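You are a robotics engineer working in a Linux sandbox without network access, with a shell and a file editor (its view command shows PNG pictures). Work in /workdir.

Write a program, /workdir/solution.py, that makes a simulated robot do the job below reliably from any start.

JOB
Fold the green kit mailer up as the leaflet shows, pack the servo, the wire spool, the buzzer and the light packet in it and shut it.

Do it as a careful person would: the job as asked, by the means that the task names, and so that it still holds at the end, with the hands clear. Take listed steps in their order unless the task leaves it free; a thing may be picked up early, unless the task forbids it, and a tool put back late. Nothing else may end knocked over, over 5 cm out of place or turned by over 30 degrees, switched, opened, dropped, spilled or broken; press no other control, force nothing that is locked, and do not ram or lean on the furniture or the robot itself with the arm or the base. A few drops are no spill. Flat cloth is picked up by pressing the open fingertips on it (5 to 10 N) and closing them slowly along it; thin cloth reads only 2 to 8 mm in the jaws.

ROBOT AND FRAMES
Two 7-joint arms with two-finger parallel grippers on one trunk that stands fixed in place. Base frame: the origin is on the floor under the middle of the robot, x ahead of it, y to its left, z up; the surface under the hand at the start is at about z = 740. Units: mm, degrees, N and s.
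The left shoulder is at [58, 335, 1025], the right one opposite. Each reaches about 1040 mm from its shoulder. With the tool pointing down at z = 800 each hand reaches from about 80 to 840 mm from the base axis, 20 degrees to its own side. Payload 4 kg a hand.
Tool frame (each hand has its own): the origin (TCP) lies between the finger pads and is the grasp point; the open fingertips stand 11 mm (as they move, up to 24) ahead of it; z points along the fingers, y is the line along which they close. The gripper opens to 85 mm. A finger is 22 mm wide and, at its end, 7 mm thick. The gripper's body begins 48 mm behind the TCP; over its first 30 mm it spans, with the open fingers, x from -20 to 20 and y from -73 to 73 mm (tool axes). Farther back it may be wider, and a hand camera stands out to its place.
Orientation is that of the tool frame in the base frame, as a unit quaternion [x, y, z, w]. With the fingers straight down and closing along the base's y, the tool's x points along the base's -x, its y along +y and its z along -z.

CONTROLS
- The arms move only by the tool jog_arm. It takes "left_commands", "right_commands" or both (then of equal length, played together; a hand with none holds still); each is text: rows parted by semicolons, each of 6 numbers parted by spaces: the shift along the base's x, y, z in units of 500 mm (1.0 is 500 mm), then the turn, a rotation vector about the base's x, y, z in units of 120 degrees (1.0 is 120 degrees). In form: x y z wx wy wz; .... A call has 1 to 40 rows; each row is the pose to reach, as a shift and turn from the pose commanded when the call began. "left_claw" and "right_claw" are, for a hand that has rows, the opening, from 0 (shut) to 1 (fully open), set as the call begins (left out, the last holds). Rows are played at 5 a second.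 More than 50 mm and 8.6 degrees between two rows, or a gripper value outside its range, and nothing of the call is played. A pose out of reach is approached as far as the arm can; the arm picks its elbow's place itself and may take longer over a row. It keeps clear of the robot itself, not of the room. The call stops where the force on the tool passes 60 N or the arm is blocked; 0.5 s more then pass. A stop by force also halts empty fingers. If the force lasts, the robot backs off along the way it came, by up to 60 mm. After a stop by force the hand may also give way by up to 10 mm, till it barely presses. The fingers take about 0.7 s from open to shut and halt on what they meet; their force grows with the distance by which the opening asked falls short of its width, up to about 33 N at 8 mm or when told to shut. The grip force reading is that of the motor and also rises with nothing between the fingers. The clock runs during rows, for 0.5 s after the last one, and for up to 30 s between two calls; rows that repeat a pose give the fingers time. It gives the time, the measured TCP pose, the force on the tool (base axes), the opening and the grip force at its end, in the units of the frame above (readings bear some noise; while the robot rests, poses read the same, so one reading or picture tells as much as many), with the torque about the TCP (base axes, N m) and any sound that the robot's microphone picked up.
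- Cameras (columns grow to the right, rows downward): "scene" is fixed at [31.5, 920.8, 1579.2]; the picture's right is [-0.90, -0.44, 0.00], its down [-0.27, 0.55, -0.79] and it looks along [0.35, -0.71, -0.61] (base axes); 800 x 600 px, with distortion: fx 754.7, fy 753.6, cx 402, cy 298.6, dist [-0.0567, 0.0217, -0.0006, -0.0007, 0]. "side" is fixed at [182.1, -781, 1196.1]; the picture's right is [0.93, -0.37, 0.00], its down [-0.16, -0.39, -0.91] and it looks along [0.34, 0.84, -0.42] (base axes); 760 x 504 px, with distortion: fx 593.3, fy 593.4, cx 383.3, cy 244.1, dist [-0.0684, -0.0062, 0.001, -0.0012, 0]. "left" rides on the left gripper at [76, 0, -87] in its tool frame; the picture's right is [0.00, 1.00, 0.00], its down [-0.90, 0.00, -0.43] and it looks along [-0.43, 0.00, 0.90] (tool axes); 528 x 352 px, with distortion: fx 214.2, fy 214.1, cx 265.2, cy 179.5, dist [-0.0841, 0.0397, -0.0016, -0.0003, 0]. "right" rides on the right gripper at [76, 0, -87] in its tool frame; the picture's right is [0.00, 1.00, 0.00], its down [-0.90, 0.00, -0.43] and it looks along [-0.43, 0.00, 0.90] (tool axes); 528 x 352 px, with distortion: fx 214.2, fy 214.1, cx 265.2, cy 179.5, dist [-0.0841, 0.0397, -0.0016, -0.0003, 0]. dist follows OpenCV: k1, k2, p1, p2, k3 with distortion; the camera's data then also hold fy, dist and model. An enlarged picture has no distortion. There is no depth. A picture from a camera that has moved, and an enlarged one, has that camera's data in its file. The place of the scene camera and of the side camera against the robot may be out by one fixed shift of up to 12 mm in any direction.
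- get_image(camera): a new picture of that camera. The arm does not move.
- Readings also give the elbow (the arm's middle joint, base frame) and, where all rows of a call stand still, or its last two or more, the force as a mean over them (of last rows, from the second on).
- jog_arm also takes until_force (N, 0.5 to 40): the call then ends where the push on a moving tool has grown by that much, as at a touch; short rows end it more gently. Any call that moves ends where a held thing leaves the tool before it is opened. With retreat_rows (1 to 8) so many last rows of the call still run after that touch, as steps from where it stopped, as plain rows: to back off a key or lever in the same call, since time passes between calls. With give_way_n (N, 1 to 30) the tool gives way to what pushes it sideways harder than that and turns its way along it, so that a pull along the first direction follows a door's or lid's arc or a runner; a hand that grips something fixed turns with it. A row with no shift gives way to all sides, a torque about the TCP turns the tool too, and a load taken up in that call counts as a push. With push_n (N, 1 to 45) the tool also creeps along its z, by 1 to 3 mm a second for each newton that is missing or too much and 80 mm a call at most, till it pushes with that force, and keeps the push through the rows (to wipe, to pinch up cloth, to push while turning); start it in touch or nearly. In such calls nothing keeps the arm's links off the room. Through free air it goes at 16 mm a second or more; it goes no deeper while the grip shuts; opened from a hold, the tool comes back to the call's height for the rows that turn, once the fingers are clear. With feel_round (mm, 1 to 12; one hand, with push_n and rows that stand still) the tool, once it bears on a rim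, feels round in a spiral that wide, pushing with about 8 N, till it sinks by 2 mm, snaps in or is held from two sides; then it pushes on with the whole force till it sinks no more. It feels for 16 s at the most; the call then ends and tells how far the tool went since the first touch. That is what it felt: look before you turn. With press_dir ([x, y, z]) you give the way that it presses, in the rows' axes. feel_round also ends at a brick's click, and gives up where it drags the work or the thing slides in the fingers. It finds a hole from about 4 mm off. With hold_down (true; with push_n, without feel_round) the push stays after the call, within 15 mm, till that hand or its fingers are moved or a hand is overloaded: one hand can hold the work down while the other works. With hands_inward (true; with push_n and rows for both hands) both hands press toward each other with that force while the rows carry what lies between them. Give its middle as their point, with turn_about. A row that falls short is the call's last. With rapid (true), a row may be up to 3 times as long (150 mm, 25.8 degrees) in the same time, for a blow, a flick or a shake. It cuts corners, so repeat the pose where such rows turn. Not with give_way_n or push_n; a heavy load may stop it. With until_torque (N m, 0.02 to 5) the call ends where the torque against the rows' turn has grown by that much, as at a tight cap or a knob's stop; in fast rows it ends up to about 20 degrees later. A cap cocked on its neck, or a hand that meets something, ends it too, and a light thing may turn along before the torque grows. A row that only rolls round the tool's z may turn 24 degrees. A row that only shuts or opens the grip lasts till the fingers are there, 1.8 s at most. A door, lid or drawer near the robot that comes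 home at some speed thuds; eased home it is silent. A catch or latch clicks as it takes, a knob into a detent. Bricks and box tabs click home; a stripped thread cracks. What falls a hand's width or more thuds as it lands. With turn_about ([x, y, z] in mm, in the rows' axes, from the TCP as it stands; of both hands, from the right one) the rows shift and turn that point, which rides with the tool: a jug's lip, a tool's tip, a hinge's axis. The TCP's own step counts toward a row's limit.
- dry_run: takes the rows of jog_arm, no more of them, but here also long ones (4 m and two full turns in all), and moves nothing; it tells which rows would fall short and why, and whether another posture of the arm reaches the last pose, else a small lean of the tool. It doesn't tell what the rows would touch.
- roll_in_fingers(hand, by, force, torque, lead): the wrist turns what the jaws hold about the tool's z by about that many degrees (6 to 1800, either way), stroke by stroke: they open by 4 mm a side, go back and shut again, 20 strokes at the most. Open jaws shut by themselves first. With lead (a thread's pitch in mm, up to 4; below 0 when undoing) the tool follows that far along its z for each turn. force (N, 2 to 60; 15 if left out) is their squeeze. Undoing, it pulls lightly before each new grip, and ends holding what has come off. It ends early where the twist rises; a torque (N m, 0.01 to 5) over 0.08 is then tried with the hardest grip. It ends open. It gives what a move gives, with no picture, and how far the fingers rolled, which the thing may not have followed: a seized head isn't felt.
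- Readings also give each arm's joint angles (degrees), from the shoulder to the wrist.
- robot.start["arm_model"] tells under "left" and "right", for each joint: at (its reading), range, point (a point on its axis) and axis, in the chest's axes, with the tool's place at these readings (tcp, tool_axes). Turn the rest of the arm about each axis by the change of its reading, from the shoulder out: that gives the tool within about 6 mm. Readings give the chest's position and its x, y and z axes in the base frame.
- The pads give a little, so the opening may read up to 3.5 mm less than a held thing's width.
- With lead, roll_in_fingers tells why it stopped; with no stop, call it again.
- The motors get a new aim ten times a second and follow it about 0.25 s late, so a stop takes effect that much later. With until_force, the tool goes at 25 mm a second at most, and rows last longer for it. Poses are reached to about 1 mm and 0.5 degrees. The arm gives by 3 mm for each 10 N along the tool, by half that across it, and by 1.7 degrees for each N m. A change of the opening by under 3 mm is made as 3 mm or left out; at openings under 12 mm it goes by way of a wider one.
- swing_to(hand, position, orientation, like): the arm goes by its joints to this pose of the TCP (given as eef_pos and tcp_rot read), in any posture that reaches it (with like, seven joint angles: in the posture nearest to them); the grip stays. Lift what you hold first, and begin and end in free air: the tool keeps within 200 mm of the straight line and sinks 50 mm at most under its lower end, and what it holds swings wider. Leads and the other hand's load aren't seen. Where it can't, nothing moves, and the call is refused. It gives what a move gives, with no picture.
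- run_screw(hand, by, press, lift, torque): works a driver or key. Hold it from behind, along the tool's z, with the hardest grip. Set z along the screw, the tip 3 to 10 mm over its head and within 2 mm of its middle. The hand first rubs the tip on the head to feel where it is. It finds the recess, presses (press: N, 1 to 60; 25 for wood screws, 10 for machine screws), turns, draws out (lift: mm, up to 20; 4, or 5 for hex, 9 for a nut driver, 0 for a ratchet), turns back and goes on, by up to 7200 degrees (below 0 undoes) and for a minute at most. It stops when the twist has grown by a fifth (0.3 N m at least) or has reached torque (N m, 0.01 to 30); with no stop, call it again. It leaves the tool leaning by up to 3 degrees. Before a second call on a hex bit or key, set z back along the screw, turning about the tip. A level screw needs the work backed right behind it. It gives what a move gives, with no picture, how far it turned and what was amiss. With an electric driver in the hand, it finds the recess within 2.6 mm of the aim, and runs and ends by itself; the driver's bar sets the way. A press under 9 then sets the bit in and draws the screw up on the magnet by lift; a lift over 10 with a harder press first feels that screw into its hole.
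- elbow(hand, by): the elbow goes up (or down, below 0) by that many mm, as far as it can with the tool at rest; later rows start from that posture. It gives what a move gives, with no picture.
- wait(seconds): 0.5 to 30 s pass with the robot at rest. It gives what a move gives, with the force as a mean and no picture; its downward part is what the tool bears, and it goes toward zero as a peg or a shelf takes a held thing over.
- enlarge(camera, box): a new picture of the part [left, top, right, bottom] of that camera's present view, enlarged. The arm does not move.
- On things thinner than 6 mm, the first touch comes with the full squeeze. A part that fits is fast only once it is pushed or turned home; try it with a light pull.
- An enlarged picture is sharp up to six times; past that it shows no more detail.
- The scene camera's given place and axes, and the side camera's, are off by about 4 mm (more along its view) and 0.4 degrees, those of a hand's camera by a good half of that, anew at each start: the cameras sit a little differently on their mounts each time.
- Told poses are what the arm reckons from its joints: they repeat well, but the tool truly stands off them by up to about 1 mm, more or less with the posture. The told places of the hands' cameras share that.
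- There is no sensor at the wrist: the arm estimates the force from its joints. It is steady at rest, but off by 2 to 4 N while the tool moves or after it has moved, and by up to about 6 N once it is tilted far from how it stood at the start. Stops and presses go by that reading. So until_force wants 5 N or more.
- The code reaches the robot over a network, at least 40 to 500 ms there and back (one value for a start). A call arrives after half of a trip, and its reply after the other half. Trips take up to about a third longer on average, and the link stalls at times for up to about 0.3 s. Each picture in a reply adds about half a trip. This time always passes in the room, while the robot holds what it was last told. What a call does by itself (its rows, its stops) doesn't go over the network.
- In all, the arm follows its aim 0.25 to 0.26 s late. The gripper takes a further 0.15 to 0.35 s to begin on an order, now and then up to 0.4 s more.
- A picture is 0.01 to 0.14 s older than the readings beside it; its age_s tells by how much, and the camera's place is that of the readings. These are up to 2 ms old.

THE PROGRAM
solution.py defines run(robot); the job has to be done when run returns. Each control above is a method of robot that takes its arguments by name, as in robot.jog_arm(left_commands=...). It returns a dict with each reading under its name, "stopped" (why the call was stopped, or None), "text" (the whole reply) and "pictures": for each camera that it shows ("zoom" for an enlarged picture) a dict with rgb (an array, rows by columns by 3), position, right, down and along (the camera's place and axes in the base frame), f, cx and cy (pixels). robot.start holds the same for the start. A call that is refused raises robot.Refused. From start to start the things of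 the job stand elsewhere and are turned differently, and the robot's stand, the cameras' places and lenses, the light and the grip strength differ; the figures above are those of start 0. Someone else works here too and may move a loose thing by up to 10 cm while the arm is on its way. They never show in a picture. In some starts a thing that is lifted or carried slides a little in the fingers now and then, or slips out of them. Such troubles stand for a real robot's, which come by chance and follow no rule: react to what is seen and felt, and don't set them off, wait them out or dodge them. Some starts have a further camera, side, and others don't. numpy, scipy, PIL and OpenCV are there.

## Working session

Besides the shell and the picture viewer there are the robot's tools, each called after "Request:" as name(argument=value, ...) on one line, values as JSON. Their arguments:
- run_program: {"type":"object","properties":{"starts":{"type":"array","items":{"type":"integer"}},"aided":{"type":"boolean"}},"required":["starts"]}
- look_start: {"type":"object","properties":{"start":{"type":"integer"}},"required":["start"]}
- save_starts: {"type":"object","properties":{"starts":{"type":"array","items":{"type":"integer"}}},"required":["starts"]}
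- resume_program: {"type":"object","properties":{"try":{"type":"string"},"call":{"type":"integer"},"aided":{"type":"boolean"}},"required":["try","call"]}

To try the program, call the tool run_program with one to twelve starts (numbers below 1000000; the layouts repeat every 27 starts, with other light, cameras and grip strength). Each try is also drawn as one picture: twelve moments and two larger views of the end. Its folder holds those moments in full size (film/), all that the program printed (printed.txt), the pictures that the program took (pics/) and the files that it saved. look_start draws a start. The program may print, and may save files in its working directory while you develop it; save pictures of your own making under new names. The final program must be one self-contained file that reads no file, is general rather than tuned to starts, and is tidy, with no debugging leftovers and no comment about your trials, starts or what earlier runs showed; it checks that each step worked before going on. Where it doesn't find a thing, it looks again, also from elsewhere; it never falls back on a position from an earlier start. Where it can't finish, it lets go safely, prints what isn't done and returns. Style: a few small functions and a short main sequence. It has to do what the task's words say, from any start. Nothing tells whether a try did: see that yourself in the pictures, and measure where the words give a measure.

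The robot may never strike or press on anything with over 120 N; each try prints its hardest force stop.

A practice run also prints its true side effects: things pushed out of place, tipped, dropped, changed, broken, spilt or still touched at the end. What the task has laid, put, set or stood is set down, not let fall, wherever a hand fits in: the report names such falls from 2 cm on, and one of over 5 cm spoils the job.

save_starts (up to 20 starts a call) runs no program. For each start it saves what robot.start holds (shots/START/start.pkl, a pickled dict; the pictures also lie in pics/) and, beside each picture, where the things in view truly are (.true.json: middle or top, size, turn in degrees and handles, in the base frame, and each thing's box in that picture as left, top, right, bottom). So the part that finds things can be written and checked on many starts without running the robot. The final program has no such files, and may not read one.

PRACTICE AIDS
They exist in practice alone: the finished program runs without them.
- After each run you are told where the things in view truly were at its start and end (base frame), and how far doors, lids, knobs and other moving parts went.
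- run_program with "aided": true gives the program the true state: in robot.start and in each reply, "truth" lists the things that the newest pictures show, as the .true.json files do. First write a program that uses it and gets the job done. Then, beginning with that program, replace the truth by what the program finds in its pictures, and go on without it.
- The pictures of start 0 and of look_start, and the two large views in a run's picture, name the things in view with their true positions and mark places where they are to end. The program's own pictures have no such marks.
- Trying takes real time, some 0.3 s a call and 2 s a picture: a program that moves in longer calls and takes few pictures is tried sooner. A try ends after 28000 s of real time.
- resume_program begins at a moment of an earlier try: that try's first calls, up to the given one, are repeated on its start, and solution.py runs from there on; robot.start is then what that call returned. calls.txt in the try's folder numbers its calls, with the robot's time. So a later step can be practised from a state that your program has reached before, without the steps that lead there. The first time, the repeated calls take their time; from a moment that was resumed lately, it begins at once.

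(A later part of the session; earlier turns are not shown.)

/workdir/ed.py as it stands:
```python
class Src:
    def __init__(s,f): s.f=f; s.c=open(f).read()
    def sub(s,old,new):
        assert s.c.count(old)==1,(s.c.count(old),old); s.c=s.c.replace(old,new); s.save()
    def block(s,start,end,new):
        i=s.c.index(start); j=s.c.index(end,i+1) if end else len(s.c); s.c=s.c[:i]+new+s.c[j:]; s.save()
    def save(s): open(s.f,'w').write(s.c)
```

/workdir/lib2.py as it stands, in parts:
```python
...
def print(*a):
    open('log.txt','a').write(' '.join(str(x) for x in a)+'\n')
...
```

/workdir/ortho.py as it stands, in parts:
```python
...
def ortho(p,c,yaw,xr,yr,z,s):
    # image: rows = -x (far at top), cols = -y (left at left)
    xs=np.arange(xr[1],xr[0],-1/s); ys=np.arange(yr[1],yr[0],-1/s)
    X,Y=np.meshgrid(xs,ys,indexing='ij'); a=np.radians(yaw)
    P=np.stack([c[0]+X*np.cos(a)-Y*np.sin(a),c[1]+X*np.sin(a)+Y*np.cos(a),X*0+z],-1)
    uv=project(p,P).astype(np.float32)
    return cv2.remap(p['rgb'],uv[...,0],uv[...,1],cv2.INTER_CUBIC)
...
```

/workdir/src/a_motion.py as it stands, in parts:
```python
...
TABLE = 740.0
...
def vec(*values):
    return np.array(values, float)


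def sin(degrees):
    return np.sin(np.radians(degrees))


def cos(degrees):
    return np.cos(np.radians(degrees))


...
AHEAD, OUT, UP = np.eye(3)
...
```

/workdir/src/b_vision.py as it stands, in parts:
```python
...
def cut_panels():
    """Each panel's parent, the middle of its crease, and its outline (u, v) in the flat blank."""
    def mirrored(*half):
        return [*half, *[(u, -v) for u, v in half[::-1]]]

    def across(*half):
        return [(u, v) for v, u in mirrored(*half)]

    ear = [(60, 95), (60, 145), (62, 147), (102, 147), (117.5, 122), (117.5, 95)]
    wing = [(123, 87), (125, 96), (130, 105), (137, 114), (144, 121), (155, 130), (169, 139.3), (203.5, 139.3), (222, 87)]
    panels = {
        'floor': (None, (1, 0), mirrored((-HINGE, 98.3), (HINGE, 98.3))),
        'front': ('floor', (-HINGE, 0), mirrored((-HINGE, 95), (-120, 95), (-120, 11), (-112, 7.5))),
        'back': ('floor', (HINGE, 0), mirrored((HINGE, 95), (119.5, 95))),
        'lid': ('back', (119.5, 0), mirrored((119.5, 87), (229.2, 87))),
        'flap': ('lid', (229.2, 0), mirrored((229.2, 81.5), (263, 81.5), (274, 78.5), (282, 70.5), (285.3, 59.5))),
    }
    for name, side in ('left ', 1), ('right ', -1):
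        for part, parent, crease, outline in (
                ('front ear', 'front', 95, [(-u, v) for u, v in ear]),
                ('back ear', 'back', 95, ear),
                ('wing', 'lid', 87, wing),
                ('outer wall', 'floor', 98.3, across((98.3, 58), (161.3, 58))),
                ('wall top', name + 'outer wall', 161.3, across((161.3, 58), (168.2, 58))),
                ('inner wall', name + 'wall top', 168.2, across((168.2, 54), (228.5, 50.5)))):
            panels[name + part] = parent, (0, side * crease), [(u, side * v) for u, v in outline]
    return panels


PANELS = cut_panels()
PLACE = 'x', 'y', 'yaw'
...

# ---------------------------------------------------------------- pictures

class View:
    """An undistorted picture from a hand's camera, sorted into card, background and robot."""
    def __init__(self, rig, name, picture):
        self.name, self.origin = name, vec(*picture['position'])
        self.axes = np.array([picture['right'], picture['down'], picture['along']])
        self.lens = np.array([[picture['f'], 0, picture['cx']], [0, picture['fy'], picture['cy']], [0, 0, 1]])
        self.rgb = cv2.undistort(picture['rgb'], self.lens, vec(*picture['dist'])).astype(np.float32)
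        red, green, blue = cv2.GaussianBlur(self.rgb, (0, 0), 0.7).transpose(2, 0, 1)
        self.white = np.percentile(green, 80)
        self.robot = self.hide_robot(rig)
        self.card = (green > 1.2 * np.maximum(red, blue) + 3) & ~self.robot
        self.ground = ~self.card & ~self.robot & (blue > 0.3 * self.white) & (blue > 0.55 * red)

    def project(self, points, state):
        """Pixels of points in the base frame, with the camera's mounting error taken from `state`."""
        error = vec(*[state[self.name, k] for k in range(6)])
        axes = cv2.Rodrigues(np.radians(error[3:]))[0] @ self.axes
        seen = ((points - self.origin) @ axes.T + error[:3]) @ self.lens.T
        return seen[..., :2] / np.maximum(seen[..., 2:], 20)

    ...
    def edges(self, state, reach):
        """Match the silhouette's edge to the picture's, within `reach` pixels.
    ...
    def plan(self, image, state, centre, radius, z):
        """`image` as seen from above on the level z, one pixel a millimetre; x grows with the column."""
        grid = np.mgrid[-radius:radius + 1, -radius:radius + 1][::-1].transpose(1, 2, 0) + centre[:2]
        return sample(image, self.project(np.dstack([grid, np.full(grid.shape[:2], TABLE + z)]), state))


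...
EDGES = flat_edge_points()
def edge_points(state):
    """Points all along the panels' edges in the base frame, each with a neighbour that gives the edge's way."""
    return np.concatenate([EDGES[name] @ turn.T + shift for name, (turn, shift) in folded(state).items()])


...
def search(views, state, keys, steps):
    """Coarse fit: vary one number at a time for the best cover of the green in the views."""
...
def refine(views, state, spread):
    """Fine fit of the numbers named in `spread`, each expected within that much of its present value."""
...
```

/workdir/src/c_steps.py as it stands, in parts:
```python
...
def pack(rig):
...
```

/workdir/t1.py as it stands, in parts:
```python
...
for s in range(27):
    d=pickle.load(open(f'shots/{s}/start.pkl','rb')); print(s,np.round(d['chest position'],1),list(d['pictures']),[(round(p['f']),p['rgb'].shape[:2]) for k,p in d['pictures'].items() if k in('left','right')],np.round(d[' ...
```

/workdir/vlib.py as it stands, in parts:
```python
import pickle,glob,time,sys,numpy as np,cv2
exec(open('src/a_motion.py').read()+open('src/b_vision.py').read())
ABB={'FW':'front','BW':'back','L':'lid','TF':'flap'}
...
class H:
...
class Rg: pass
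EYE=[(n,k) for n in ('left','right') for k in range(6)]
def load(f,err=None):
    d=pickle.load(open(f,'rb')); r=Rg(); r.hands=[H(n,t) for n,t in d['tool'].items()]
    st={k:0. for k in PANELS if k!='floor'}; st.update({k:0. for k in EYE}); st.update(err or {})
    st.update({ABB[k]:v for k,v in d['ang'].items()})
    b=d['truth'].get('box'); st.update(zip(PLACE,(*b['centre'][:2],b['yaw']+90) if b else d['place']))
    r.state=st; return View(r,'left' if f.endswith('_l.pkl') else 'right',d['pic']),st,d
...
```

View /workdir/pics/m.png

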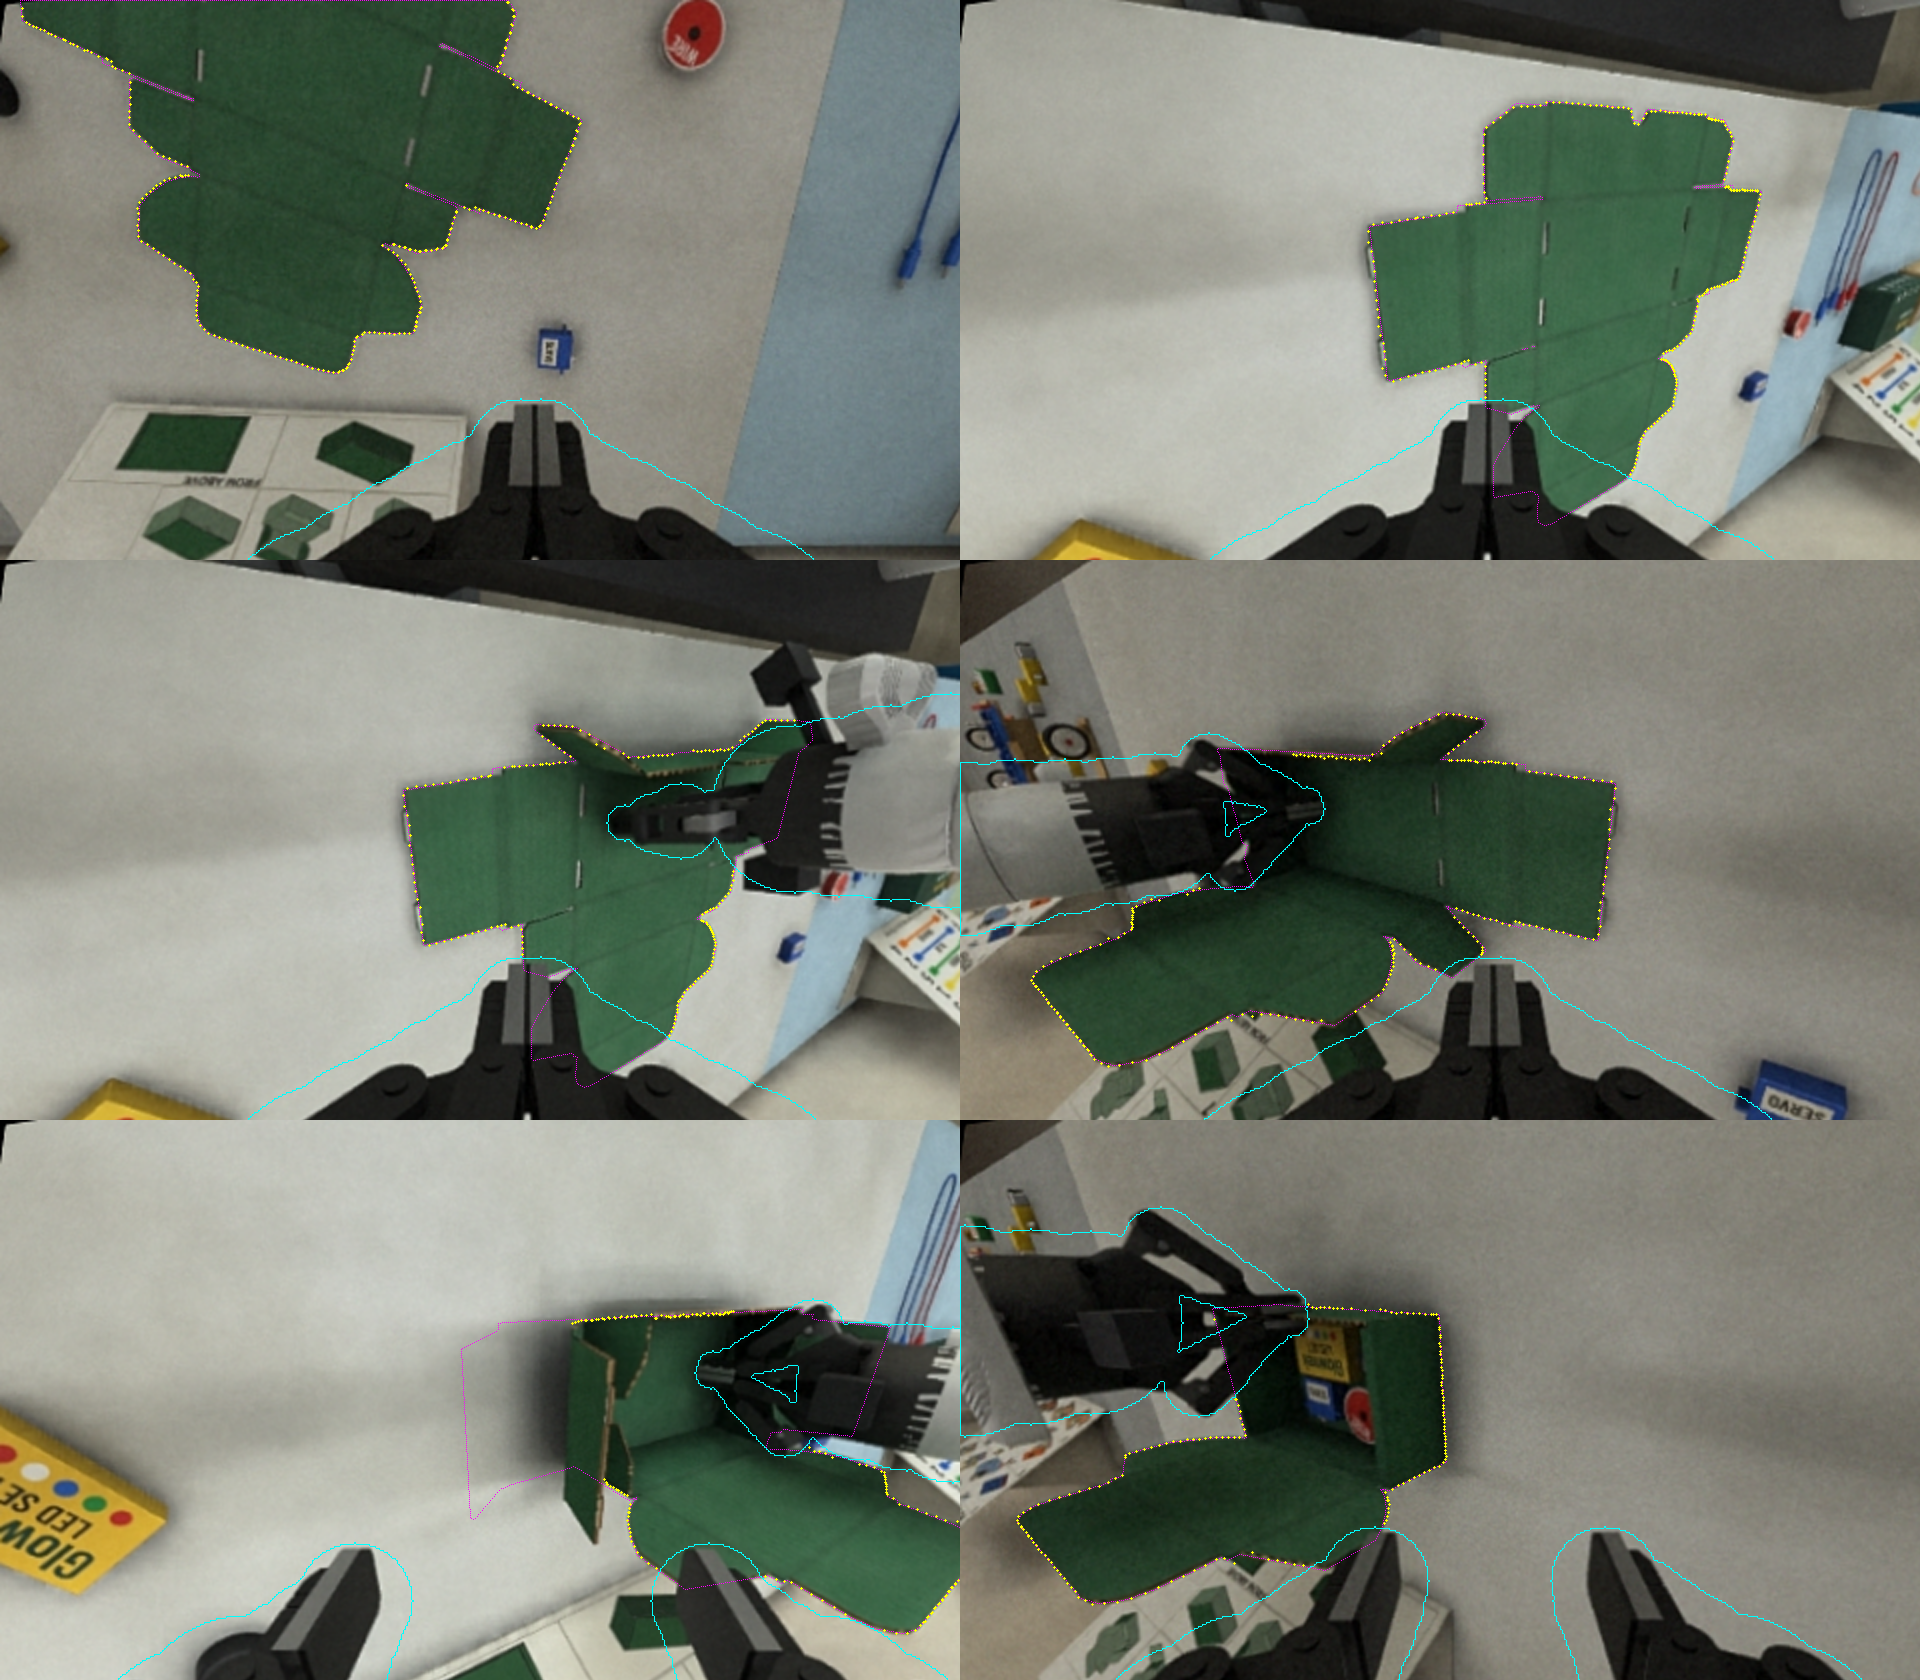

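```bash
cd /workdir && cat > t3.py <<'E'
from vlib import *
import collections
res=collections.defaultdict(list)
names=np.concatenate([[n]*len(EDGES[n]) for n in PANELS]); FLAT=np.concatenate([EDGES[n] for n in PANELS])
for f in sorted(glob.glob('runs/04[234]_*/s*_s[et]*_[lr].pkl')):
    v,st,d=load(f)
    if max(abs(st[k]) for k in PANELS if k!='floor')>1 or 'box' not in d['truth']: continue
    s2,miss=refine([v],st,{'x':10,'y':10,'yaw':3,**{(v.name,k):(2.5 if k<3 else .5) for k in range(6)}})
    w,n,fo=v.edges(s2,3); P=edge_points(s2)[w]; px=v.project(P[:,0],s2)
    t=P[:,1]-P[:,0]; t/=np.linalg.norm(t,axis=1)[:,None]; o=np.cross(t,UP); sc=((v.project(P[:,0]+o,s2)-px)*n).sum(1)
    mm=((fo-px)*n).sum(1)/abs(sc)
    for i,m,s in zip(w,mm,sc):
        if abs(s)>.4: res[(names[i].replace('left ','').replace('right ',''),round(abs(FLAT[i,0,0]),0),round(abs(FLAT[i,0,1]),0))].append((m,FLAT[i,0,2]))
last=None
for k in sorted(res):
    r=np.array(res[k])
    if len(r)<8: continue
    if k[0]!=last: print('\n'+k[0],end=': '); last=k[0]
    print('(%d,%d) %.1f/%.1f'%(k[1],k[2],np.median(r[r[:,1]>0,0]) if (r[:,1]>0).any() else np.nan,np.median(r[r[:,1]==0,0]) if (r[:,1]==0).any() else np.nan),end='  ')
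E
python3 t3.py
```

```text
back: (59,95) 0.0/0.0  
back ear: (61,146) -1.6/-1.1  (65,147) -0.4/0.0  (71,147) 0.0/0.0  (76,147) 0.0/0.0  (82,147) 0.0/0.0  (88,147) 0.0/0.0  (93,147) 0.0/0.0  (99,147) 0.0/-0.5  (104,144) -0.5/-0.5  (107,140) -1.0/-0.5  (110,134) -1.2/-0.7  (113,130) -1.6/-1.1  (116,124) -1.7/-1.4  (118,98) -0.4/0.5  (118,103) -0.5/-0.5  (118,108) -1.0/-0.5  (118,114) -1.4/-1.0  (118,119) -1.9/-1.5  
flap: (232,82) 0.6/0.0  (238,82) 0.5/0.0  (243,82) 0.6/0.0  (249,82) 0.6/0.0  (255,82) 0.6/0.5  (260,82) 0.6/0.0  (266,81) 0.6/0.6  (271,79) 0.6/0.8  (276,76) 0.6/0.6  (280,72) 0.6/1.2  (283,68) 0.3/1.4  (284,62) 0.0/0.6  (285,3) -0.6/0.6  (285,9) -0.3/0.6  (285,15) -0.6/0.6  (285,21) -0.6/nan  (285,27) 0.0/0.0  (285,33) -0.5/0.0  (285,39) -0.6/0.0  (285,45) -0.6/nan  (285,51) -0.6/0.3  (285,57) -0.4/0.6  
front: (59,95) 0.6/0.0  (112,0) -2.4/-2.1  (112,5) -1.7/-1.8  (114,8) 0.0/-1.2  (118,10) 0.5/-0.8  (120,14) -0.3/0.0  (120,20) -0.3/0.0  (120,26) -0.3/0.0  (120,32) -0.3/0.0  (120,38) -0.3/0.0  (120,44) -0.3/0.0  (120,50) -0.3/0.0  (120,56) -0.3/0.0  (120,62) -0.3/0.0  (120,68) -0.3/0.0  (120,74) -0.3/0.0  (120,80) -0.3/0.0  (120,86) -0.3/0.0  (120,92) -0.4/0.0  
front ear: (61,146) -1.2/-1.1  (65,147) 0.0/0.0  (71,147) 0.0/0.0  (76,147) 0.0/0.0  (82,147) 0.0/0.0  (88,147) 0.4/0.0  (93,147) 0.2/0.0  (99,147) 0.0/0.0  (104,144) -0.2/-0.3  (107,140) -0.5/-0.3  (110,134) -0.6/-0.6  (113,130) -0.6/-0.9  (116,124) -1.1/-1.2  (118,98) 0.4/0.6  (118,103) -0.3/0.3  (118,108) -0.6/-0.3  (118,114) -0.9/-0.4  (118,119) -1.4/-1.0  
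inner wall: (0,228) 0.0/0.6  (6,228) 0.0/0.7  (12,228) 0.0/0.6  (18,228) 0.0/0.7  (24,228) 0.9/-0.3  (30,228) 0.9/-0.3  (36,228) 0.8/-0.3  (42,228) 0.0/0.9  (48,228) 0.0/0.6  (51,215) 0.4/0.5  (51,220) 0.4/0.5  (51,226) 0.4/0.5  (52,198) 0.0/0.3  (52,204) 0.0/0.4  (52,209) 0.4/0.5  (53,182) 0.0/0.0  (53,187) 0.0/0.0  (53,193) 0.0/0.2  (54,171) -0.4/0.0  (54,176) -0.4/0.0  
lid: (122,87) 0.5/0.5  (226,87) 0.5/0.5  (229,84) 0.0/1.1  
outer wall: (58,147) 0.0/0.3  (58,153) 0.0/0.3  (58,158) 0.0/0.0  
wall top: (55,168) -5.3/-5.4  (58,163) -3.9/-0.4  (58,166) -4.4/-4.0  
wing: (124,94) -0.2/0.7  (126,98) 1.4/1.1  (129,103) 1.7/1.7  (132,107) 1.9/1.6  (135,112) 1.9/2.1  (139,116) 1.9/1.6  (142,119) 1.9/1.6  (146,122) 1.8/1.6  (150,126) 1.7/1.2  (153,128) 1.5/1.1  (157,132) 1.5/1.1  (162,135) 1.5/1.1  (167,138) 1.2/1.0  (172,139) 1.1/1.0  (178,139) 1.1/0.6  (183,139) 0.6/0.6  (189,139) 1.1/0.6  (195,139) 0.9/0.6  (201,139) 0.6/0.6  (204,137) 0.0/0.8  (206,131) 0.0/1.0  (208,126) 0.0/1.0  (210,121) 0.0/1.0  (212,116) 0.0/1.0  (214,111) 0.0/1.0  (216,105) 0.0/1.0  (217,100) 0.3/1.0  (219,95) 0.0/0.8  (221,90) 0.6/0.8  
```

```bash
cd /workdir && for r in 042_start0 042_start13 043_start7 044_start0 044_start7 044_start23; do grep -A14 "over servo" runs/$r/log.txt | grep -E "grasp|carry" | cut -c1-100 | awk 'NR==2||NR==3' ; grep "servo :" runs/$r/log.txt | grep -o "ser(.*)" | tail -1; done; grep -B1 -h "swept" runs/044_start0/log.txt | cut -c1-150; cat lg.sh tl.sh
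```

```text
. 486 grasp l 107.8 356.4 5.6 54 -14 -10 F[-1  0  3] e[0.3 0.4 0.8] g54 j[  0  40 -13 117  57  29  6
. 492 carry l 17.3 -30.7 100.2 -0 -0 -17 F[-1  0  1] e[0.6 0.3 0.2] g54 j[ 30  41 -37  96  51  54  8
ser(24 -30 12)
. 492 grasp l 46.1 411.5 4.9 -22 6 -16 F[-1  0  2] e[0.1 0.5 0.1] g54 j[-52  50 -50 120  76  26 150]
. 497 carry l 16.3 -30.3 100.2 -0 0 -17 F[1 0 2] e[-0.4  0.7  0.2] g54 j[ 21  44 -46  96  58  55  88
ser(25 -32 12)
. 518 grasp l 42.3 349.1 5.1 59 -14 -9 F[0 1 3] e[0.3 0.1 0.4] g54 j[-16  46 -38 116  73  44  48]
. 524 carry l 18.3 -31.3 77.9 -0 0 -17 F[-1  0  1] e[ 0.2 -0.3 -0.1] g54 j[ 17  51 -54  96  67  60  
ser(24 -33 12)
. 514 grasp l 25.9 382.7 3.8 -9 2 -17 F[-1  0  1] e[-0.1 -0.3 -0.9] g54 j[-49  53 -56 127  95  36 11
. 519 carry l 18.2 -31.9 76.2 -0 -1 -17 F[-1  0  0] e[ 0.1 -0.9 -1.8] g54 j[ 16  54 -60  95  71  65 
ser(23 -34 12)
. 32 grasp l 124.6 197.3 2.1 86 -0 0 F[1 0 1] e[-0.4  0.3  0.5] g54 j[  5  50 -16  87  17  45  67]
. 36 carry l 119.9 355.7 38.0 0 0 -0 F[1 1 0] e[-0.1  0.7  0. ] g54 j[-26  50 -40  91  38  53 153]
ser(22 -33 12)
. 237 sweep r -28.5 71.4 22.1 -0 56 0 F[0 2 0] e[-0.4 -0.4  1.1] g0 j[-45  85 -66 120  52  16 143]
T 237 swept : box 450 -2 yaw 0; RFE 146; FW 85; BW 92; LFE -28; LBE -35; RBE -35
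--
. 252 sweep r 27.8 72.4 21.5 -0 56 0 F[-3  2 -1] e[-0.3  0.6  0.5] g0 j[-43  89 -71 109  47  26 149]
T 252 swept : box 450 -2 yaw 0; RBE 146; RFE 83; FW 83; LFE -28; BW 86; LBE -35
--
. 295 sweep l -27.7 71.7 21.8 0 56 -0 F[ 1 -1  0] e[ 0.4 -0.1  0.8] g0 j[-44  84 -65 120  50  15 145]
T 295 swept : box 451 -1 yaw 0; LFE 146; RFE 83; RBE 84; FW 86; BW 85; LBE -35
--
. 309 sweep l 27.8 72.0 21.5 0 56 0 F[-1 -2  0] e[-0.3  0.2  0.5] g0 j[-43  88 -70 109  46  25 150]
T 309 swept : box 452 -1 yaw 0; LBE 146; RFE 83; RBE 84; LFE 83; FW 85; BW 88
--
. 632 sweep l 37.7 53.7 111.0 -0 56 -8 F[-2 -1  1] e[ 0.1 -0.3  0.1] g0 j[-41  72 -71 118  50  11 131]
T 632 swept : box 453 -5 yaw 1; ser(25 -35 12); wir(25 27 13); buz(-21 46 11); lig(-21 -22 12); LLW 159; FW 90; LWT 81; L -4; LBE 90; RFE 90; LIW 98; 
--
. 669 sweep r 40.5 54.2 111.3 0 56 -8 F[-2  3 -1] e[-0.4  0.2  0.6] g0 j[-42  75 -74 116  47  17 136]
T 669 swept : box 453 -3 yaw 2; ser(27 -33 12); wir(24 29 13); buz(-21 47 11); lig(-20 -21 12); RLW 160; FW 90; RWT 81; L -5; LFE 90; RBE 90; RIW 98; 
# lg.sh RUN t0 t1 [width] [j]: compact log lines in a time range
grep -E "^[.!T]" /workdir/runs/$1/log.txt | awk -v a=$2 -v b=$3 '$2>=a && $2<=b' | sed 's/\.0\b//g; s/\[ */[/g; s/  */ /g; s/\. / /g; s/\.\]/]/g; s/, approached as far as the arm can//; s/(1 is at the shoulder)//g; s/the commanded pose is now the measured one//; s/ser([^)]*); //; s/wir([^)]*); //; s/buz([^)]*); //; s/lig([^)]*); //' | if [ -z "$5" ]; then sed 's/ j\[[^]]*\]//g'; else cat; fi | cut -c1-${4:-140}
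# tl.sh RUNDIR pattern [width]: T and ! lines (or lines matching pattern)
grep -E "${2:-^[T!]}" /workdir/runs/$1/log.txt | sed 's/ j\[[^]]*\]//g; s/\.0\b//g; s/\[ */[/g; s/  */ /g; s/\. / /g; s/\.\]/]/g' | cut -c1-${3:-170}
```

```bash
cd /workdir && python3 - <<'E'
import cv2,numpy as np,pickle
from ortho import *
ims=[]
for s in range(27):
    d=pickle.load(open(f'shots/{s}/start.pkl','rb'))
    im=ortho(d['pictures']['scene'],(0,0),0,(150,850),(-650,650),740,0.29)[:,:,::-1].copy()
    for x in (480,570):
        for y in (355,440,-355,-440): cv2.circle(im,(int((650-y)*.29),int((850-x)*.29)),2,(0,0,255),-1)
    cv2.putText(im,str(s),(3,12),0,.5,(0,0,255),1); ims.append(im)
while len(ims)%5: ims.append(ims[0]*0)
cv2.imwrite('pics/m.png',np.vstack([np.hstack(ims[i:i+5]) for i in range(0,len(ims),5)]))
E
```

```text
(no output)
```

View /workdir/pics/m.png

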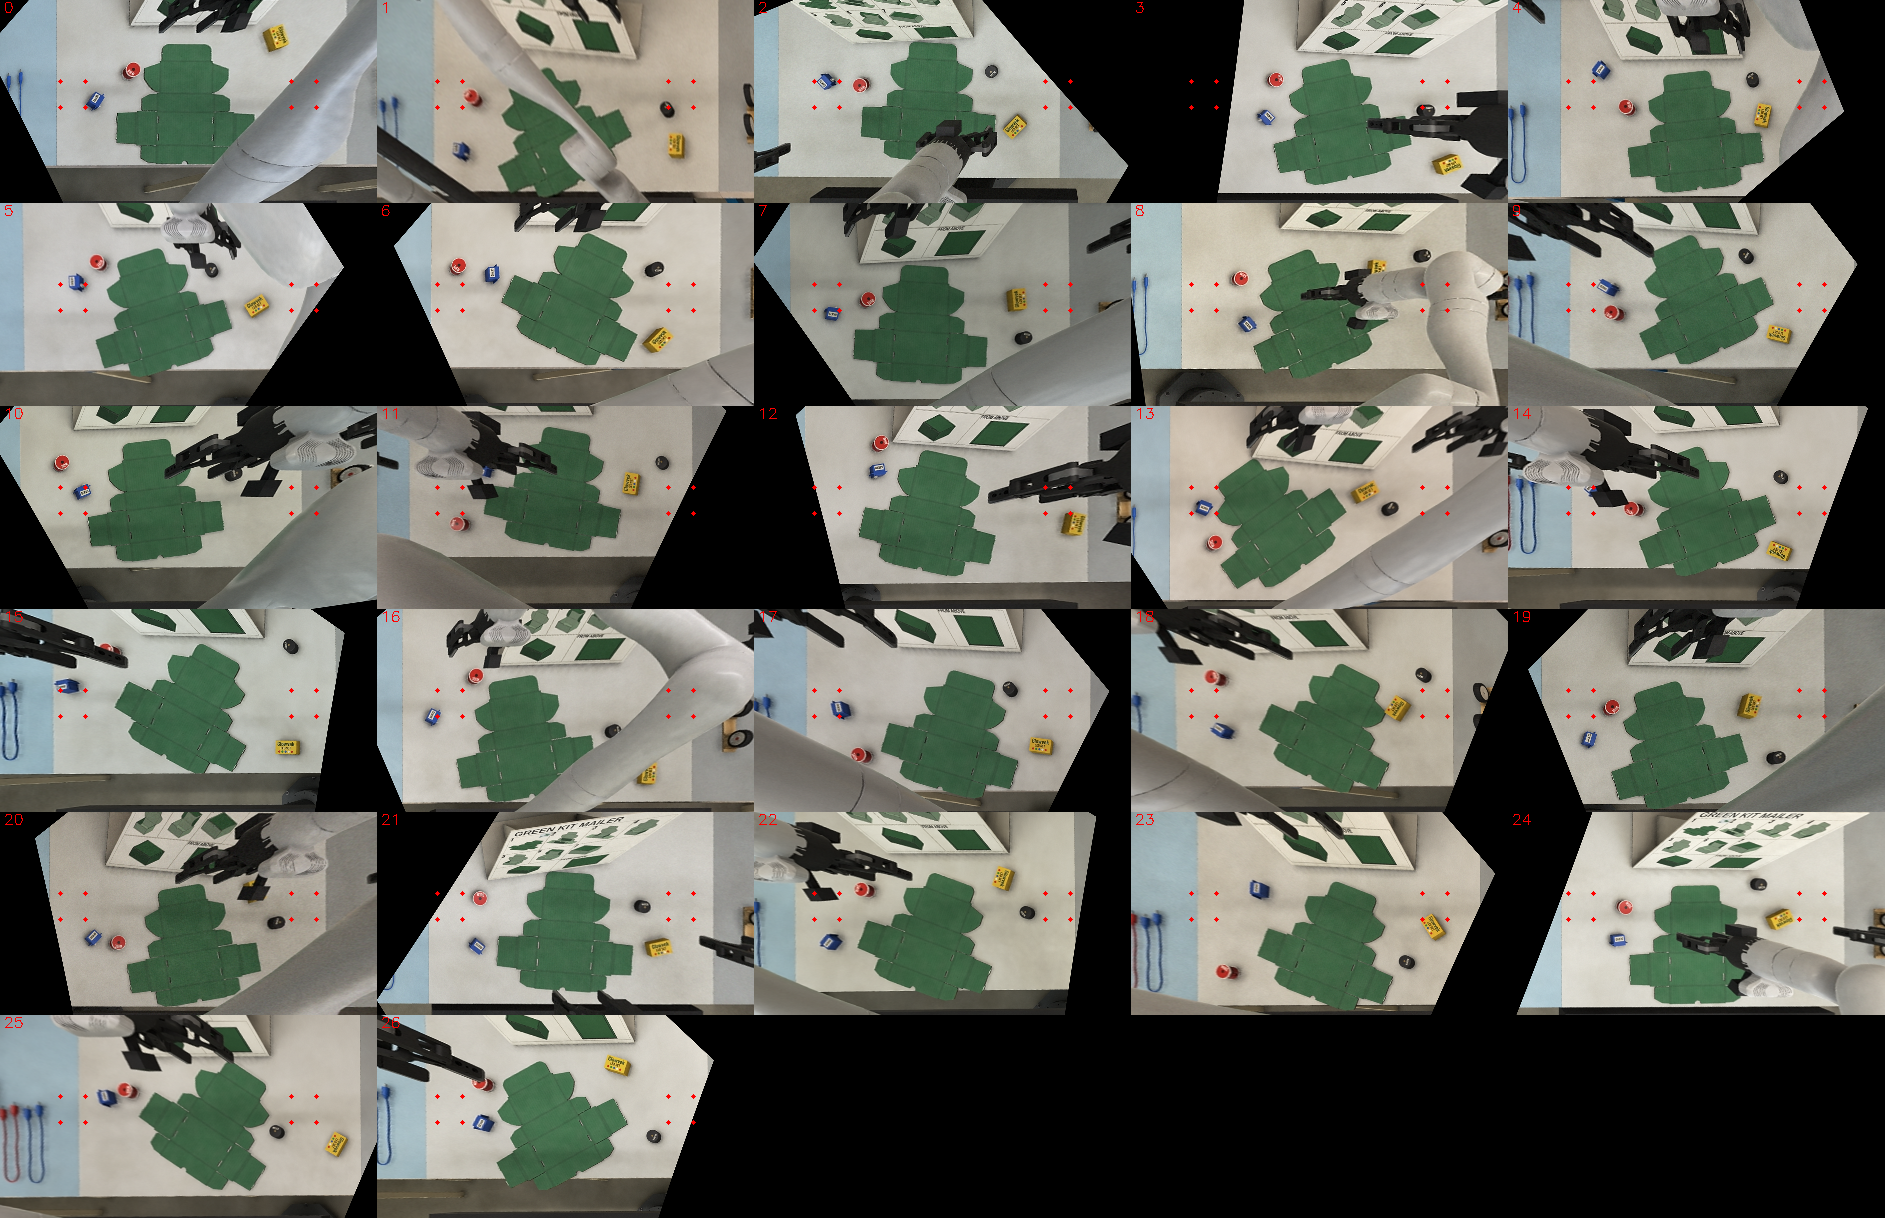

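```bash
cd /workdir && python3 - <<'E'
from ed import Src
s=Src('src/b_vision.py')
s.sub("ear = [(60, 95), (60, 145), (62, 147), (102, 147), (117.5, 122), (117.5, 95)]","ear = [(60, 95), (60, 143.5), (64, 147), (101.5, 147), (115.5, 122), (118, 95)]")
s.sub("wing = [(123, 87), (125, 96), (130, 105), (137, 114), (144, 121), (155, 130), (169, 139.3), (203.5, 139.3), (222, 87)]","wing = [(123, 87), (124, 97), (135.5, 115.5), (154, 131), (168.5, 140), (204, 140), (222.5, 87)]")
s.sub("(-120, 11), (-112, 7.5)","(-120, 11), (-114, 9), (-109.5, 3)")
s.sub("mirrored((229.2, 81.5), (263, 81.5), (274, 78.5), (282, 70.5), (285.3, 59.5))","mirrored((229.2, 82), (263, 82), (274.5, 79), (282.5, 71), (285.3, 59.5))")
s.sub("across((161.3, 58), (168.2, 58))","across((161.3, 54), (168.2, 54))")
s.sub("""        red, green, blue = cv2.GaussianBlur(self.rgb, (0, 0), 0.7).transpose(2, 0, 1)
""","""        red, green, blue = self.channels = cv2.GaussianBlur(self.rgb, (0, 0), 0.7).transpose(2, 0, 1)
""")
s.c+='''

# ---------------------------------------------------------------- finding the parts

class Part:
    """A thing to pack. It is gripped across its length, and ends at `target` (u, v) with that length along v."""

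    def __init__(self, name, size, outline, target, tilt, colour):
        self.name, self.outline, self.target, self.tilt, self.colour = name, outline, target, tilt, colour
        self.length, self.width, self.height = size
        self.round = self.length == self.width
        self.place, self.yaw = None, 0


def kit():
    """The parts in the order of packing; `outline` is the size of what shows in the part's colour."""
    return [
        Part('servo', (54, 43, 19), (40, 36), (27, -31), -17, lambda r, g, b: (b > 1.5 * g) & (b > 1.9 * r + 0.05)),
        Part('wire spool', (48, 48, 20), (45, 45), (26, 29), -17, lambda r, g, b: r > 1.8 * np.maximum(g, b) + 0.03),
        Part('buzzer', (42, 42, 17), (41, 41), (-25, 37), -4,
             lambda r, g, b: (r + g + b < 1.15) & (g < 1.2 * np.maximum(r, b) + 0.01) & (abs(r - b) < 0.08)),
        Part('light packet', (70, 45, 18), (70, 45), (-25, -27), -4,
             lambda r, g, b: (g > 1.6 * b + 0.03) & (r > g) & (r < 1.6 * g)),
    ]


def filled(mask):
    """The mask with every patch filled out to its convex hull."""
    mask = cv2.morphologyEx(mask.astype(np.uint8), cv2.MORPH_CLOSE, np.ones((3, 3)))
    for contour in cv2.findContours(mask, cv2.RETR_EXTERNAL, cv2.CHAIN_APPROX_SIMPLE)[0]:
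        cv2.fillPoly(mask, [contour], 1)
    return mask


def sightings(view, state, part, centre, radius, level=0):
    """Patches of the part's colour and size round `centre`, each as (misfit, place, yaw of its length)."""
    colour = part.colour(*view.channels / view.white) & ~view.robot
    top, foot = (view.plan(colour, state, centre, radius, level + z) > 0.5 for z in (part.height, 0))
    disc = cv2.getStructuringElement(cv2.MORPH_ELLIPSE, (15, 15))
    plain = part.name == 'wire spool'       # its white sides add nothing to the patch
    footprint = cv2.morphologyEx(filled(top) & (1 if plain else filled(foot)), cv2.MORPH_OPEN, disc)
    for contour in cv2.findContours(footprint, cv2.RETR_EXTERNAL, cv2.CHAIN_APPROX_NONE)[0]:
        middle, size, yaw = cv2.minAreaRect(contour)
        inside = cv2.fillPoly(np.zeros_like(footprint), [cv2.convexHull(contour)], 1) > 0
        fill = inside.sum() / (size[0] + 1) / (size[1] + 1)
        misfit = np.abs(np.sort(size)[::-1] + 1 - part.outline).sum() + 40 * abs(fill - (0.8 if part.round else 0.95))
        yaw += 90 * (size[1] > size[0])
        label = np.argwhere(inside & ~top & (cv2.erode(inside.astype(np.uint8), np.ones((5, 5))) > 0))[:, ::-1]
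        if part.name == 'servo' and len(label) > 100:       # the shaft sticks out opposite the label
            yaw = max(yaw + np.arange(4) * 90, key=lambda a: (middle - label.mean(0)) @ (-sin(a), cos(a)))
            middle = middle + 3.5 * vec(-sin(yaw), cos(yaw))
        if misfit < 22:
            yield misfit, vec(*(middle + centre[:2] - radius), TABLE + level), yaw
'''
s.save()
E
cat > t4.py <<'E'
from vlib import *
import json
K=kit()
for s in range(27):
    S=pickle.load(open(f'shots/{s}/start.pkl','rb')); T={}
    for f in glob.glob(f'shots/{s}/pics/*.true.json'):
        for t in json.load(open(f))['things']: T[t['name']]=t
    r=Rg(); r.hands=[H(n,(np.array(S[n+'_eef_pos']),Rotation.from_quat(S[n+'_tcp_rot']).as_matrix(),85)) for n in ('left','right')]
    st={k:0. for k in [*PANELS,*EYE]}; st.update(x=400,y=0,yaw=0); r.state=st
    V=[View(r,n,S['pictures'][n]) for n in ('left','right')]
    t0=time.time(); s2=search(V,st,PLACE,(24,12,6,3)); s2,miss=refine(V,s2,{'x':20,'y':20,'yaw':6}); b=T['green kit mailer']
    o='%d box %s %.1fs |'%(s,np.round(vec(s2['x'],s2['y'],s2['yaw'])-[*b['centre'][:2],b['yaw']+90],0),time.time()-t0)
    for p in K:
        c=sorted([x for v in V for x in sightings(v,st,p,vec(500,0),620)],key=lambda x:x[0]); t=T[p.name]
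        o+=' %s'%p.name[:3]+''.join((' %.0f(%.0f%s)'%(m,np.linalg.norm(q[:2]-t['centre'][:2]),'' if p.round else ',%.0f'%((y-t['yaw']+90)%180-90)) if np.linalg.norm(q[:2]-t['centre'][:2])<25 else ' !%.0f@%d,%d'%(m,*q[:2])) for m,q,y in c)
    print(o)
E
python3 t4.py
```

```text
0 box [-2. -6. -0.] 0.3s | ser wir 16(6) 18(13) buz 3(4) lig 3(6,0)
1 box [-2. -6. -0.] 0.3s | ser wir buz 7(3) lig
2 box [-1.  2.  0.] 0.3s | ser wir 14(6) buz 9(2) lig 2(2,1)
3 box [-3.  0.  0.] 0.3s | ser wir 19(7) buz 3(3) lig
4 box [-2. -1.  0.] 0.3s | ser wir 20(4) 20(5) buz lig 2(3,-1)
5 box [-0. -4. -0.] 0.3s | ser wir 20(8) buz 8(4) !21@1064,76 lig 1(2,0)
6 box [-2.  1.  0.] 0.3s | ser wir 17(8) buz 6(3) lig
7 box [-2. -5.  1.] 0.3s | ser wir 18(6) buz 4(1) !15@1102,74 lig 1(2,-1)
8 box [ 1. -4.  0.] 0.3s | ser wir 16(9) buz lig 2(4,1) 2(1,1)
9 box [-1.  0.  0.] 0.3s | ser wir 18(3) buz lig 1(0,-0)
10 box [-1.  3. -0.] 0.3s | ser wir buz 7(5) 9(7) lig 4(6,0) 5(5,4)
11 box [ 1. -3.  0.] 0.3s | ser wir 16(13) buz 6(5) lig 2(5,0)
12 box [-1. -1.  1.] 0.3s | ser wir 18(6) 19(8) buz 6(1) lig 1(1,0)
13 box [ 0. -5.  0.] 0.3s | ser wir 16(11) buz 3(3) lig 1(3,-1)
14 box [-1. -2.  0.] 0.3s | ser wir 19(10) buz lig 8(3,1)
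15 box [ 24. -74. 113.] 0.3s | ser wir 20(8) 20(5) buz 10(4) !22@1091,64 lig 1(1,1)
16 box [ 2.  1. -0.] 0.4s | ser wir 14(8) 18(6) buz lig
17 box [-2.  0. -0.] 0.3s | ser wir 15(6) buz lig 2(3,-0)
18 box [ 76. -31.  26.] 0.3s | ser wir 20(6) buz 7(3) lig 2(2,-1)
19 box [-1.  4. -1.] 0.3s | ser wir 18(7) buz lig 3(5,1)
20 box [-1. -3. -0.] 0.3s | ser wir 16(5) buz 8(3) !21@1094,28 lig 1(2,1)
21 box [-6. -3.  0.] 0.3s | ser wir 17(12) buz 5(2) 20(13) lig 1(2,-1)
22 box [ 2. -4.  0.] 0.3s | ser wir 16(8) 18(13) buz 4(3) !12@1100,102 lig 1(8,-2) 3(3,1)
23 box [ 1. -1. -0.] 0.3s | ser wir buz lig 2(1,-0)
24 box [-1.  2. -1.] 0.3s | ser wir 17(4) buz 7(3) 9(3) lig 1(2,-0)
25 box [-1. -0. -0.] 0.3s | ser wir 21(6) buz 3(2) lig 1(3,0)
26 box [-1.  0. -0.] 0.3s | ser wir 19(5) buz lig 4(1,1) 6(3,1)
```

```bash
cd /workdir && python3 - <<'E'
from ed import Src
s=Src('src/b_vision.py')
s.block("# ---------------------------------------------------------------- finding the parts",None,'''# ---------------------------------------------------------------- finding the parts

class Part:
    """A thing to pack. It is gripped across its length and ends at `target` (u, v) with that length along v.

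    colour(r, g, b) picks out its pixels; pattern(x, y) tells where its top has that colour.
    """

    def __init__(self, name, size, target, tilt, colour, pattern):
        self.name, self.target, self.tilt, self.colour, self.pattern = name, target, tilt, colour, pattern
        self.length, self.width, self.height = size
        self.round = self.length == self.width
        self.place, self.yaw = None, 0


def servo_pattern(x, y):
    body, ears = (abs(x) < 20) & (abs(y + 3.5) < 18), (abs(x) < 27) & (abs(y - 5.5) < 1.5)
    return (body | ears) & ~((abs(x) < 15) & (abs(y + 10.5) < 8))


def kit():
    """The parts, in the order of packing; the tilt keeps the hand clear of the raised lid."""
    return [
        Part('servo', (54, 43, 19), (27, -31), -17,
             lambda r, g, b: (b > 1.4 * g) & (b > 1.7 * r + 0.05), servo_pattern),
        Part('wire spool', (48, 48, 20), (26, 29), -17,
             lambda r, g, b: r > 1.5 * np.maximum(g, b) + 0.05, lambda x, y: np.hypot(x, y) < 22.5),
        Part('buzzer', (42, 42, 17), (-25, 37), -4,
             lambda r, g, b: (r + g + b < 1.3) & (g < 1.2 * np.maximum(r, b) + 0.01) & (abs(r - b) < 0.08),
             lambda x, y: np.hypot(x, y) < 21),
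        Part('light packet', (70, 45, 18), (-25, -27), -4,
             lambda r, g, b: (g > 1.5 * b + 0.03) & (r > g) & (r < 1.5 * g),
             lambda x, y: (abs(x) < 35) & (abs(y) < 22.5)),
    ]


def hull(mask):
    points = cv2.findNonZero(mask.astype(np.uint8))
    return mask if points is None else cv2.fillPoly(np.zeros(mask.shape), [cv2.convexHull(points)], 1) > 0


def match(part, patch):
    """Best overlap (0 to 1) of the part's pattern with a patch, its offset from the patch's middle and its yaw."""
    y, x = np.mgrid[-42:43, -42:43]
    best = 0, vec(0, 0), 0
    for yaw in range(0, 1 if part.round else 360, 3):
        pattern = part.pattern(x * cos(yaw) + y * sin(yaw), y * cos(yaw) - x * sin(yaw))
        shared = cv2.matchTemplate(patch.astype(np.float32), pattern.astype(np.float32), cv2.TM_CCORR)
        overlap = 2 * shared.max() / (patch.sum() + pattern.sum())
        if overlap > best[0]:
            best = overlap, np.argwhere(shared > 0.997 * shared.max()).mean(0)[::-1] - len(shared) // 2, yaw
    return best


def sightings(view, state, part, centre, radius, level=0):
    """Patches of the part's colour and shape round `centre`, each as (overlap, place, yaw of its length)."""
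    colour = part.colour(*view.channels / view.white) & ~view.robot
    above = (view.plan(colour, state, centre, radius + 50, level + part.height) > 0.5).astype(np.uint8)
    above = cv2.morphologyEx(above, cv2.MORPH_OPEN, np.ones((3, 3)))
    _, _, boxes, middles = cv2.connectedComponentsWithStats(cv2.dilate(above, np.ones((7, 7))))
    for (_, _, wide, deep, area), middle in zip(boxes[1:], middles[1:] + centre[:2] - radius - 50):
        if area > 500 and max(wide, deep) < part.length + 50 and abs(middle - centre[:2]).max() < radius:
            top, foot = (view.plan(colour, state, middle, 56, level + z) > 0.5 for z in (part.height, 0))
            if part.name != 'wire spool':       # all other parts have sides of their own colour
                top &= hull(foot)
            overlap, offset, yaw = match(part, top)
            if overlap > 0.7:
                yield overlap, vec(*(middle + offset), TABLE + level), yaw
''')
E
sed -i 's/key=lambda x:x\[0\])/key=lambda x:-x[0])/; s/ %.0f(%.0f%s)'"'"'%(m,/ %.0f(%.0f%s)'"'"'%(m*100,/; s/%(m,\*q\[:2\])/%(m*100,*q[:2])/' t4.py; python3 t4.py | cut -d'|' -f2 | cat -n
cat > t5.py <<'E'
from vlib import *
K={p.name:p for p in kit()}
for n,p in K.items():
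    o=n+':'
    for f in sorted(glob.glob('runs/04[234]_*/s*over_%s*.pkl'%n.replace(' ','_'))):
        v,st,d=load(f); t=d['truth'].get(n)
        if not t: continue
        c=sorted(sightings(v,st,p,vec(*t['centre'])+[20,-10,0],130),key=lambda x:-x[0])
        o+=' |'+''.join(' %.0f(%.0f%s)'%(m*100,np.linalg.norm(q[:2]-t['centre'][:2]),'' if p.round else ',%.0f'%((y-t['yaw']+(180 if n=='servo' else 90))%(360 if n=='servo' else 180)-(180 if n=='servo' else 90))) for m,q,y in c)
    print(o)
E
python3 t5.py
```

```text
     1	 ser wir 89(2) 80(10) buz 87(4) lig 95(6,0)
     2	 ser wir 79(7) buz 83(3) lig
     3	 ser wir 93(2) 72(3) buz 80(4) 78(1) !73@433,-554 !73@545,-554 lig 94(1,0)
     4	 ser wir 89(4) buz 88(4) 75(4) lig
     5	 ser wir 87(3) 84(2) buz 72(3) lig 95(3,0)
     6	 ser wir 86(5) buz 82(4) 73(11) lig 93(2,1)
     7	 ser wir 92(4) buz 79(4) lig 74(15,-46)
     8	 ser wir 87(2) buz 86(1) lig 94(2,1)
     9	 ser wir 91(3) !70@586,255 buz 76(2) lig 94(0,0) 93(4,0)
    10	 ser wir 81(2) buz 82(4) 77(2) lig 94(1,1)
    11	 ser wir buz 82(5) 76(8) lig 94(6,4) 91(6,4)
    12	 ser wir 90(6) buz 79(5) lig 94(4,0)
    13	 ser wir 88(1) 74(2) buz 84(1) 76(2) lig 94(1,1)
    14	 ser wir 90(5) buz 89(3) lig 94(4,-1)
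    15	 ser !72@557,561 wir 79(4) buz 84(2) lig 82(4,1)
    16	 ser 71(3,3) wir 89(2) 74(4) buz 83(3) lig 94(0,1)
    17	 ser wir 96(2) 87(1) buz 76(2) !73@495,-559 lig 70(15,-85)
    18	 ser wir 88(1) buz 81(1) lig 94(3,-2)
    19	 ser wir 91(4) buz 84(2) lig 94(2,-2)
    20	 ser wir 88(2) buz lig 94(5,-2)
    21	 ser wir 91(2) buz 84(2) lig 94(3,-1)
    22	 ser wir 92(7) buz 88(1) 87(6) lig 95(2,-1)
    23	 ser wir 93(3) 79(8) buz 87(3) lig 95(8,-2) 94(2,-2)
    24	 ser wir buz lig 94(1,0)
    25	 ser wir 91(2) buz 82(4) 76(4) lig 94(1,1)
    26	 ser wir 90(2) buz 89(2) lig 93(3,0)
    27	 ser wir 91(2) 79(5) buz 77(5) lig 95(1,2) 93(4,-1)
servo: | 78(4,-1) | 79(4,-1) | 77(5,0) | 81(4,0) | | 73(1,2) | 76(4,0) | 77(3,0) | 81(6,-1) | 89(5,-1) | 84(1,4) | 79(2,1) | 79(3,-1) | 79(4,-1) | 83(6,-1) | 89(4,-1) | 84(1,4) | 78(1,1) | 79(1,2) | 81(1,-1) | 76(5,0) | 77(3,3)
wire spool: | 89(2) | 86(1) | 91(5) | 87(5) | 89(1) | 88(1) | 89(4) | 89(3) | 89(3) | 84(4) | 88(5) | 87(4) | 90(1) | 93(2) | 89(4) | 89(4) | 89(2) | 86(2) | 89(5) | 86(7) | 87(5) | 88(5) | 91(1) | 93(2) | 91(1) | 87(2) | 89(4) | 88(4) | 89(3) | 84(3)
buzzer: | 91(5) | 93(6) | 93(3) | 94(4) | 92(4) | 93(4) | | | 92(4) | 91(4) | 88(2) | 90(3) | 88(3) | 90(4) | 88(3) | 89(4) | 91(1) | 92(1) | 88(3) | 90(3) | 90(6) | 93(6) | 90(1) | 93(1) | 91(2) | 93(1) | 88(3) | 90(4) | 89(4) | 90(7) | 90(3) | 89(3)
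light packet: | 94(5,0) | 93(5,0) | 94(4,-1) | 93(3,-1) | 94(2,0) | 93(2,0) | 94(2,1) | 92(3,1) | 94(3,1) | 92(2,1) | 96(3,0) | 93(3,0) | 94(3,1) | 92(2,1) | 94(5,0) | 93(5,0) | 95(1,0) | 93(1,0) | 94(3,1) | 92(2,1) | 94(3,0) | 92(3,0)
```

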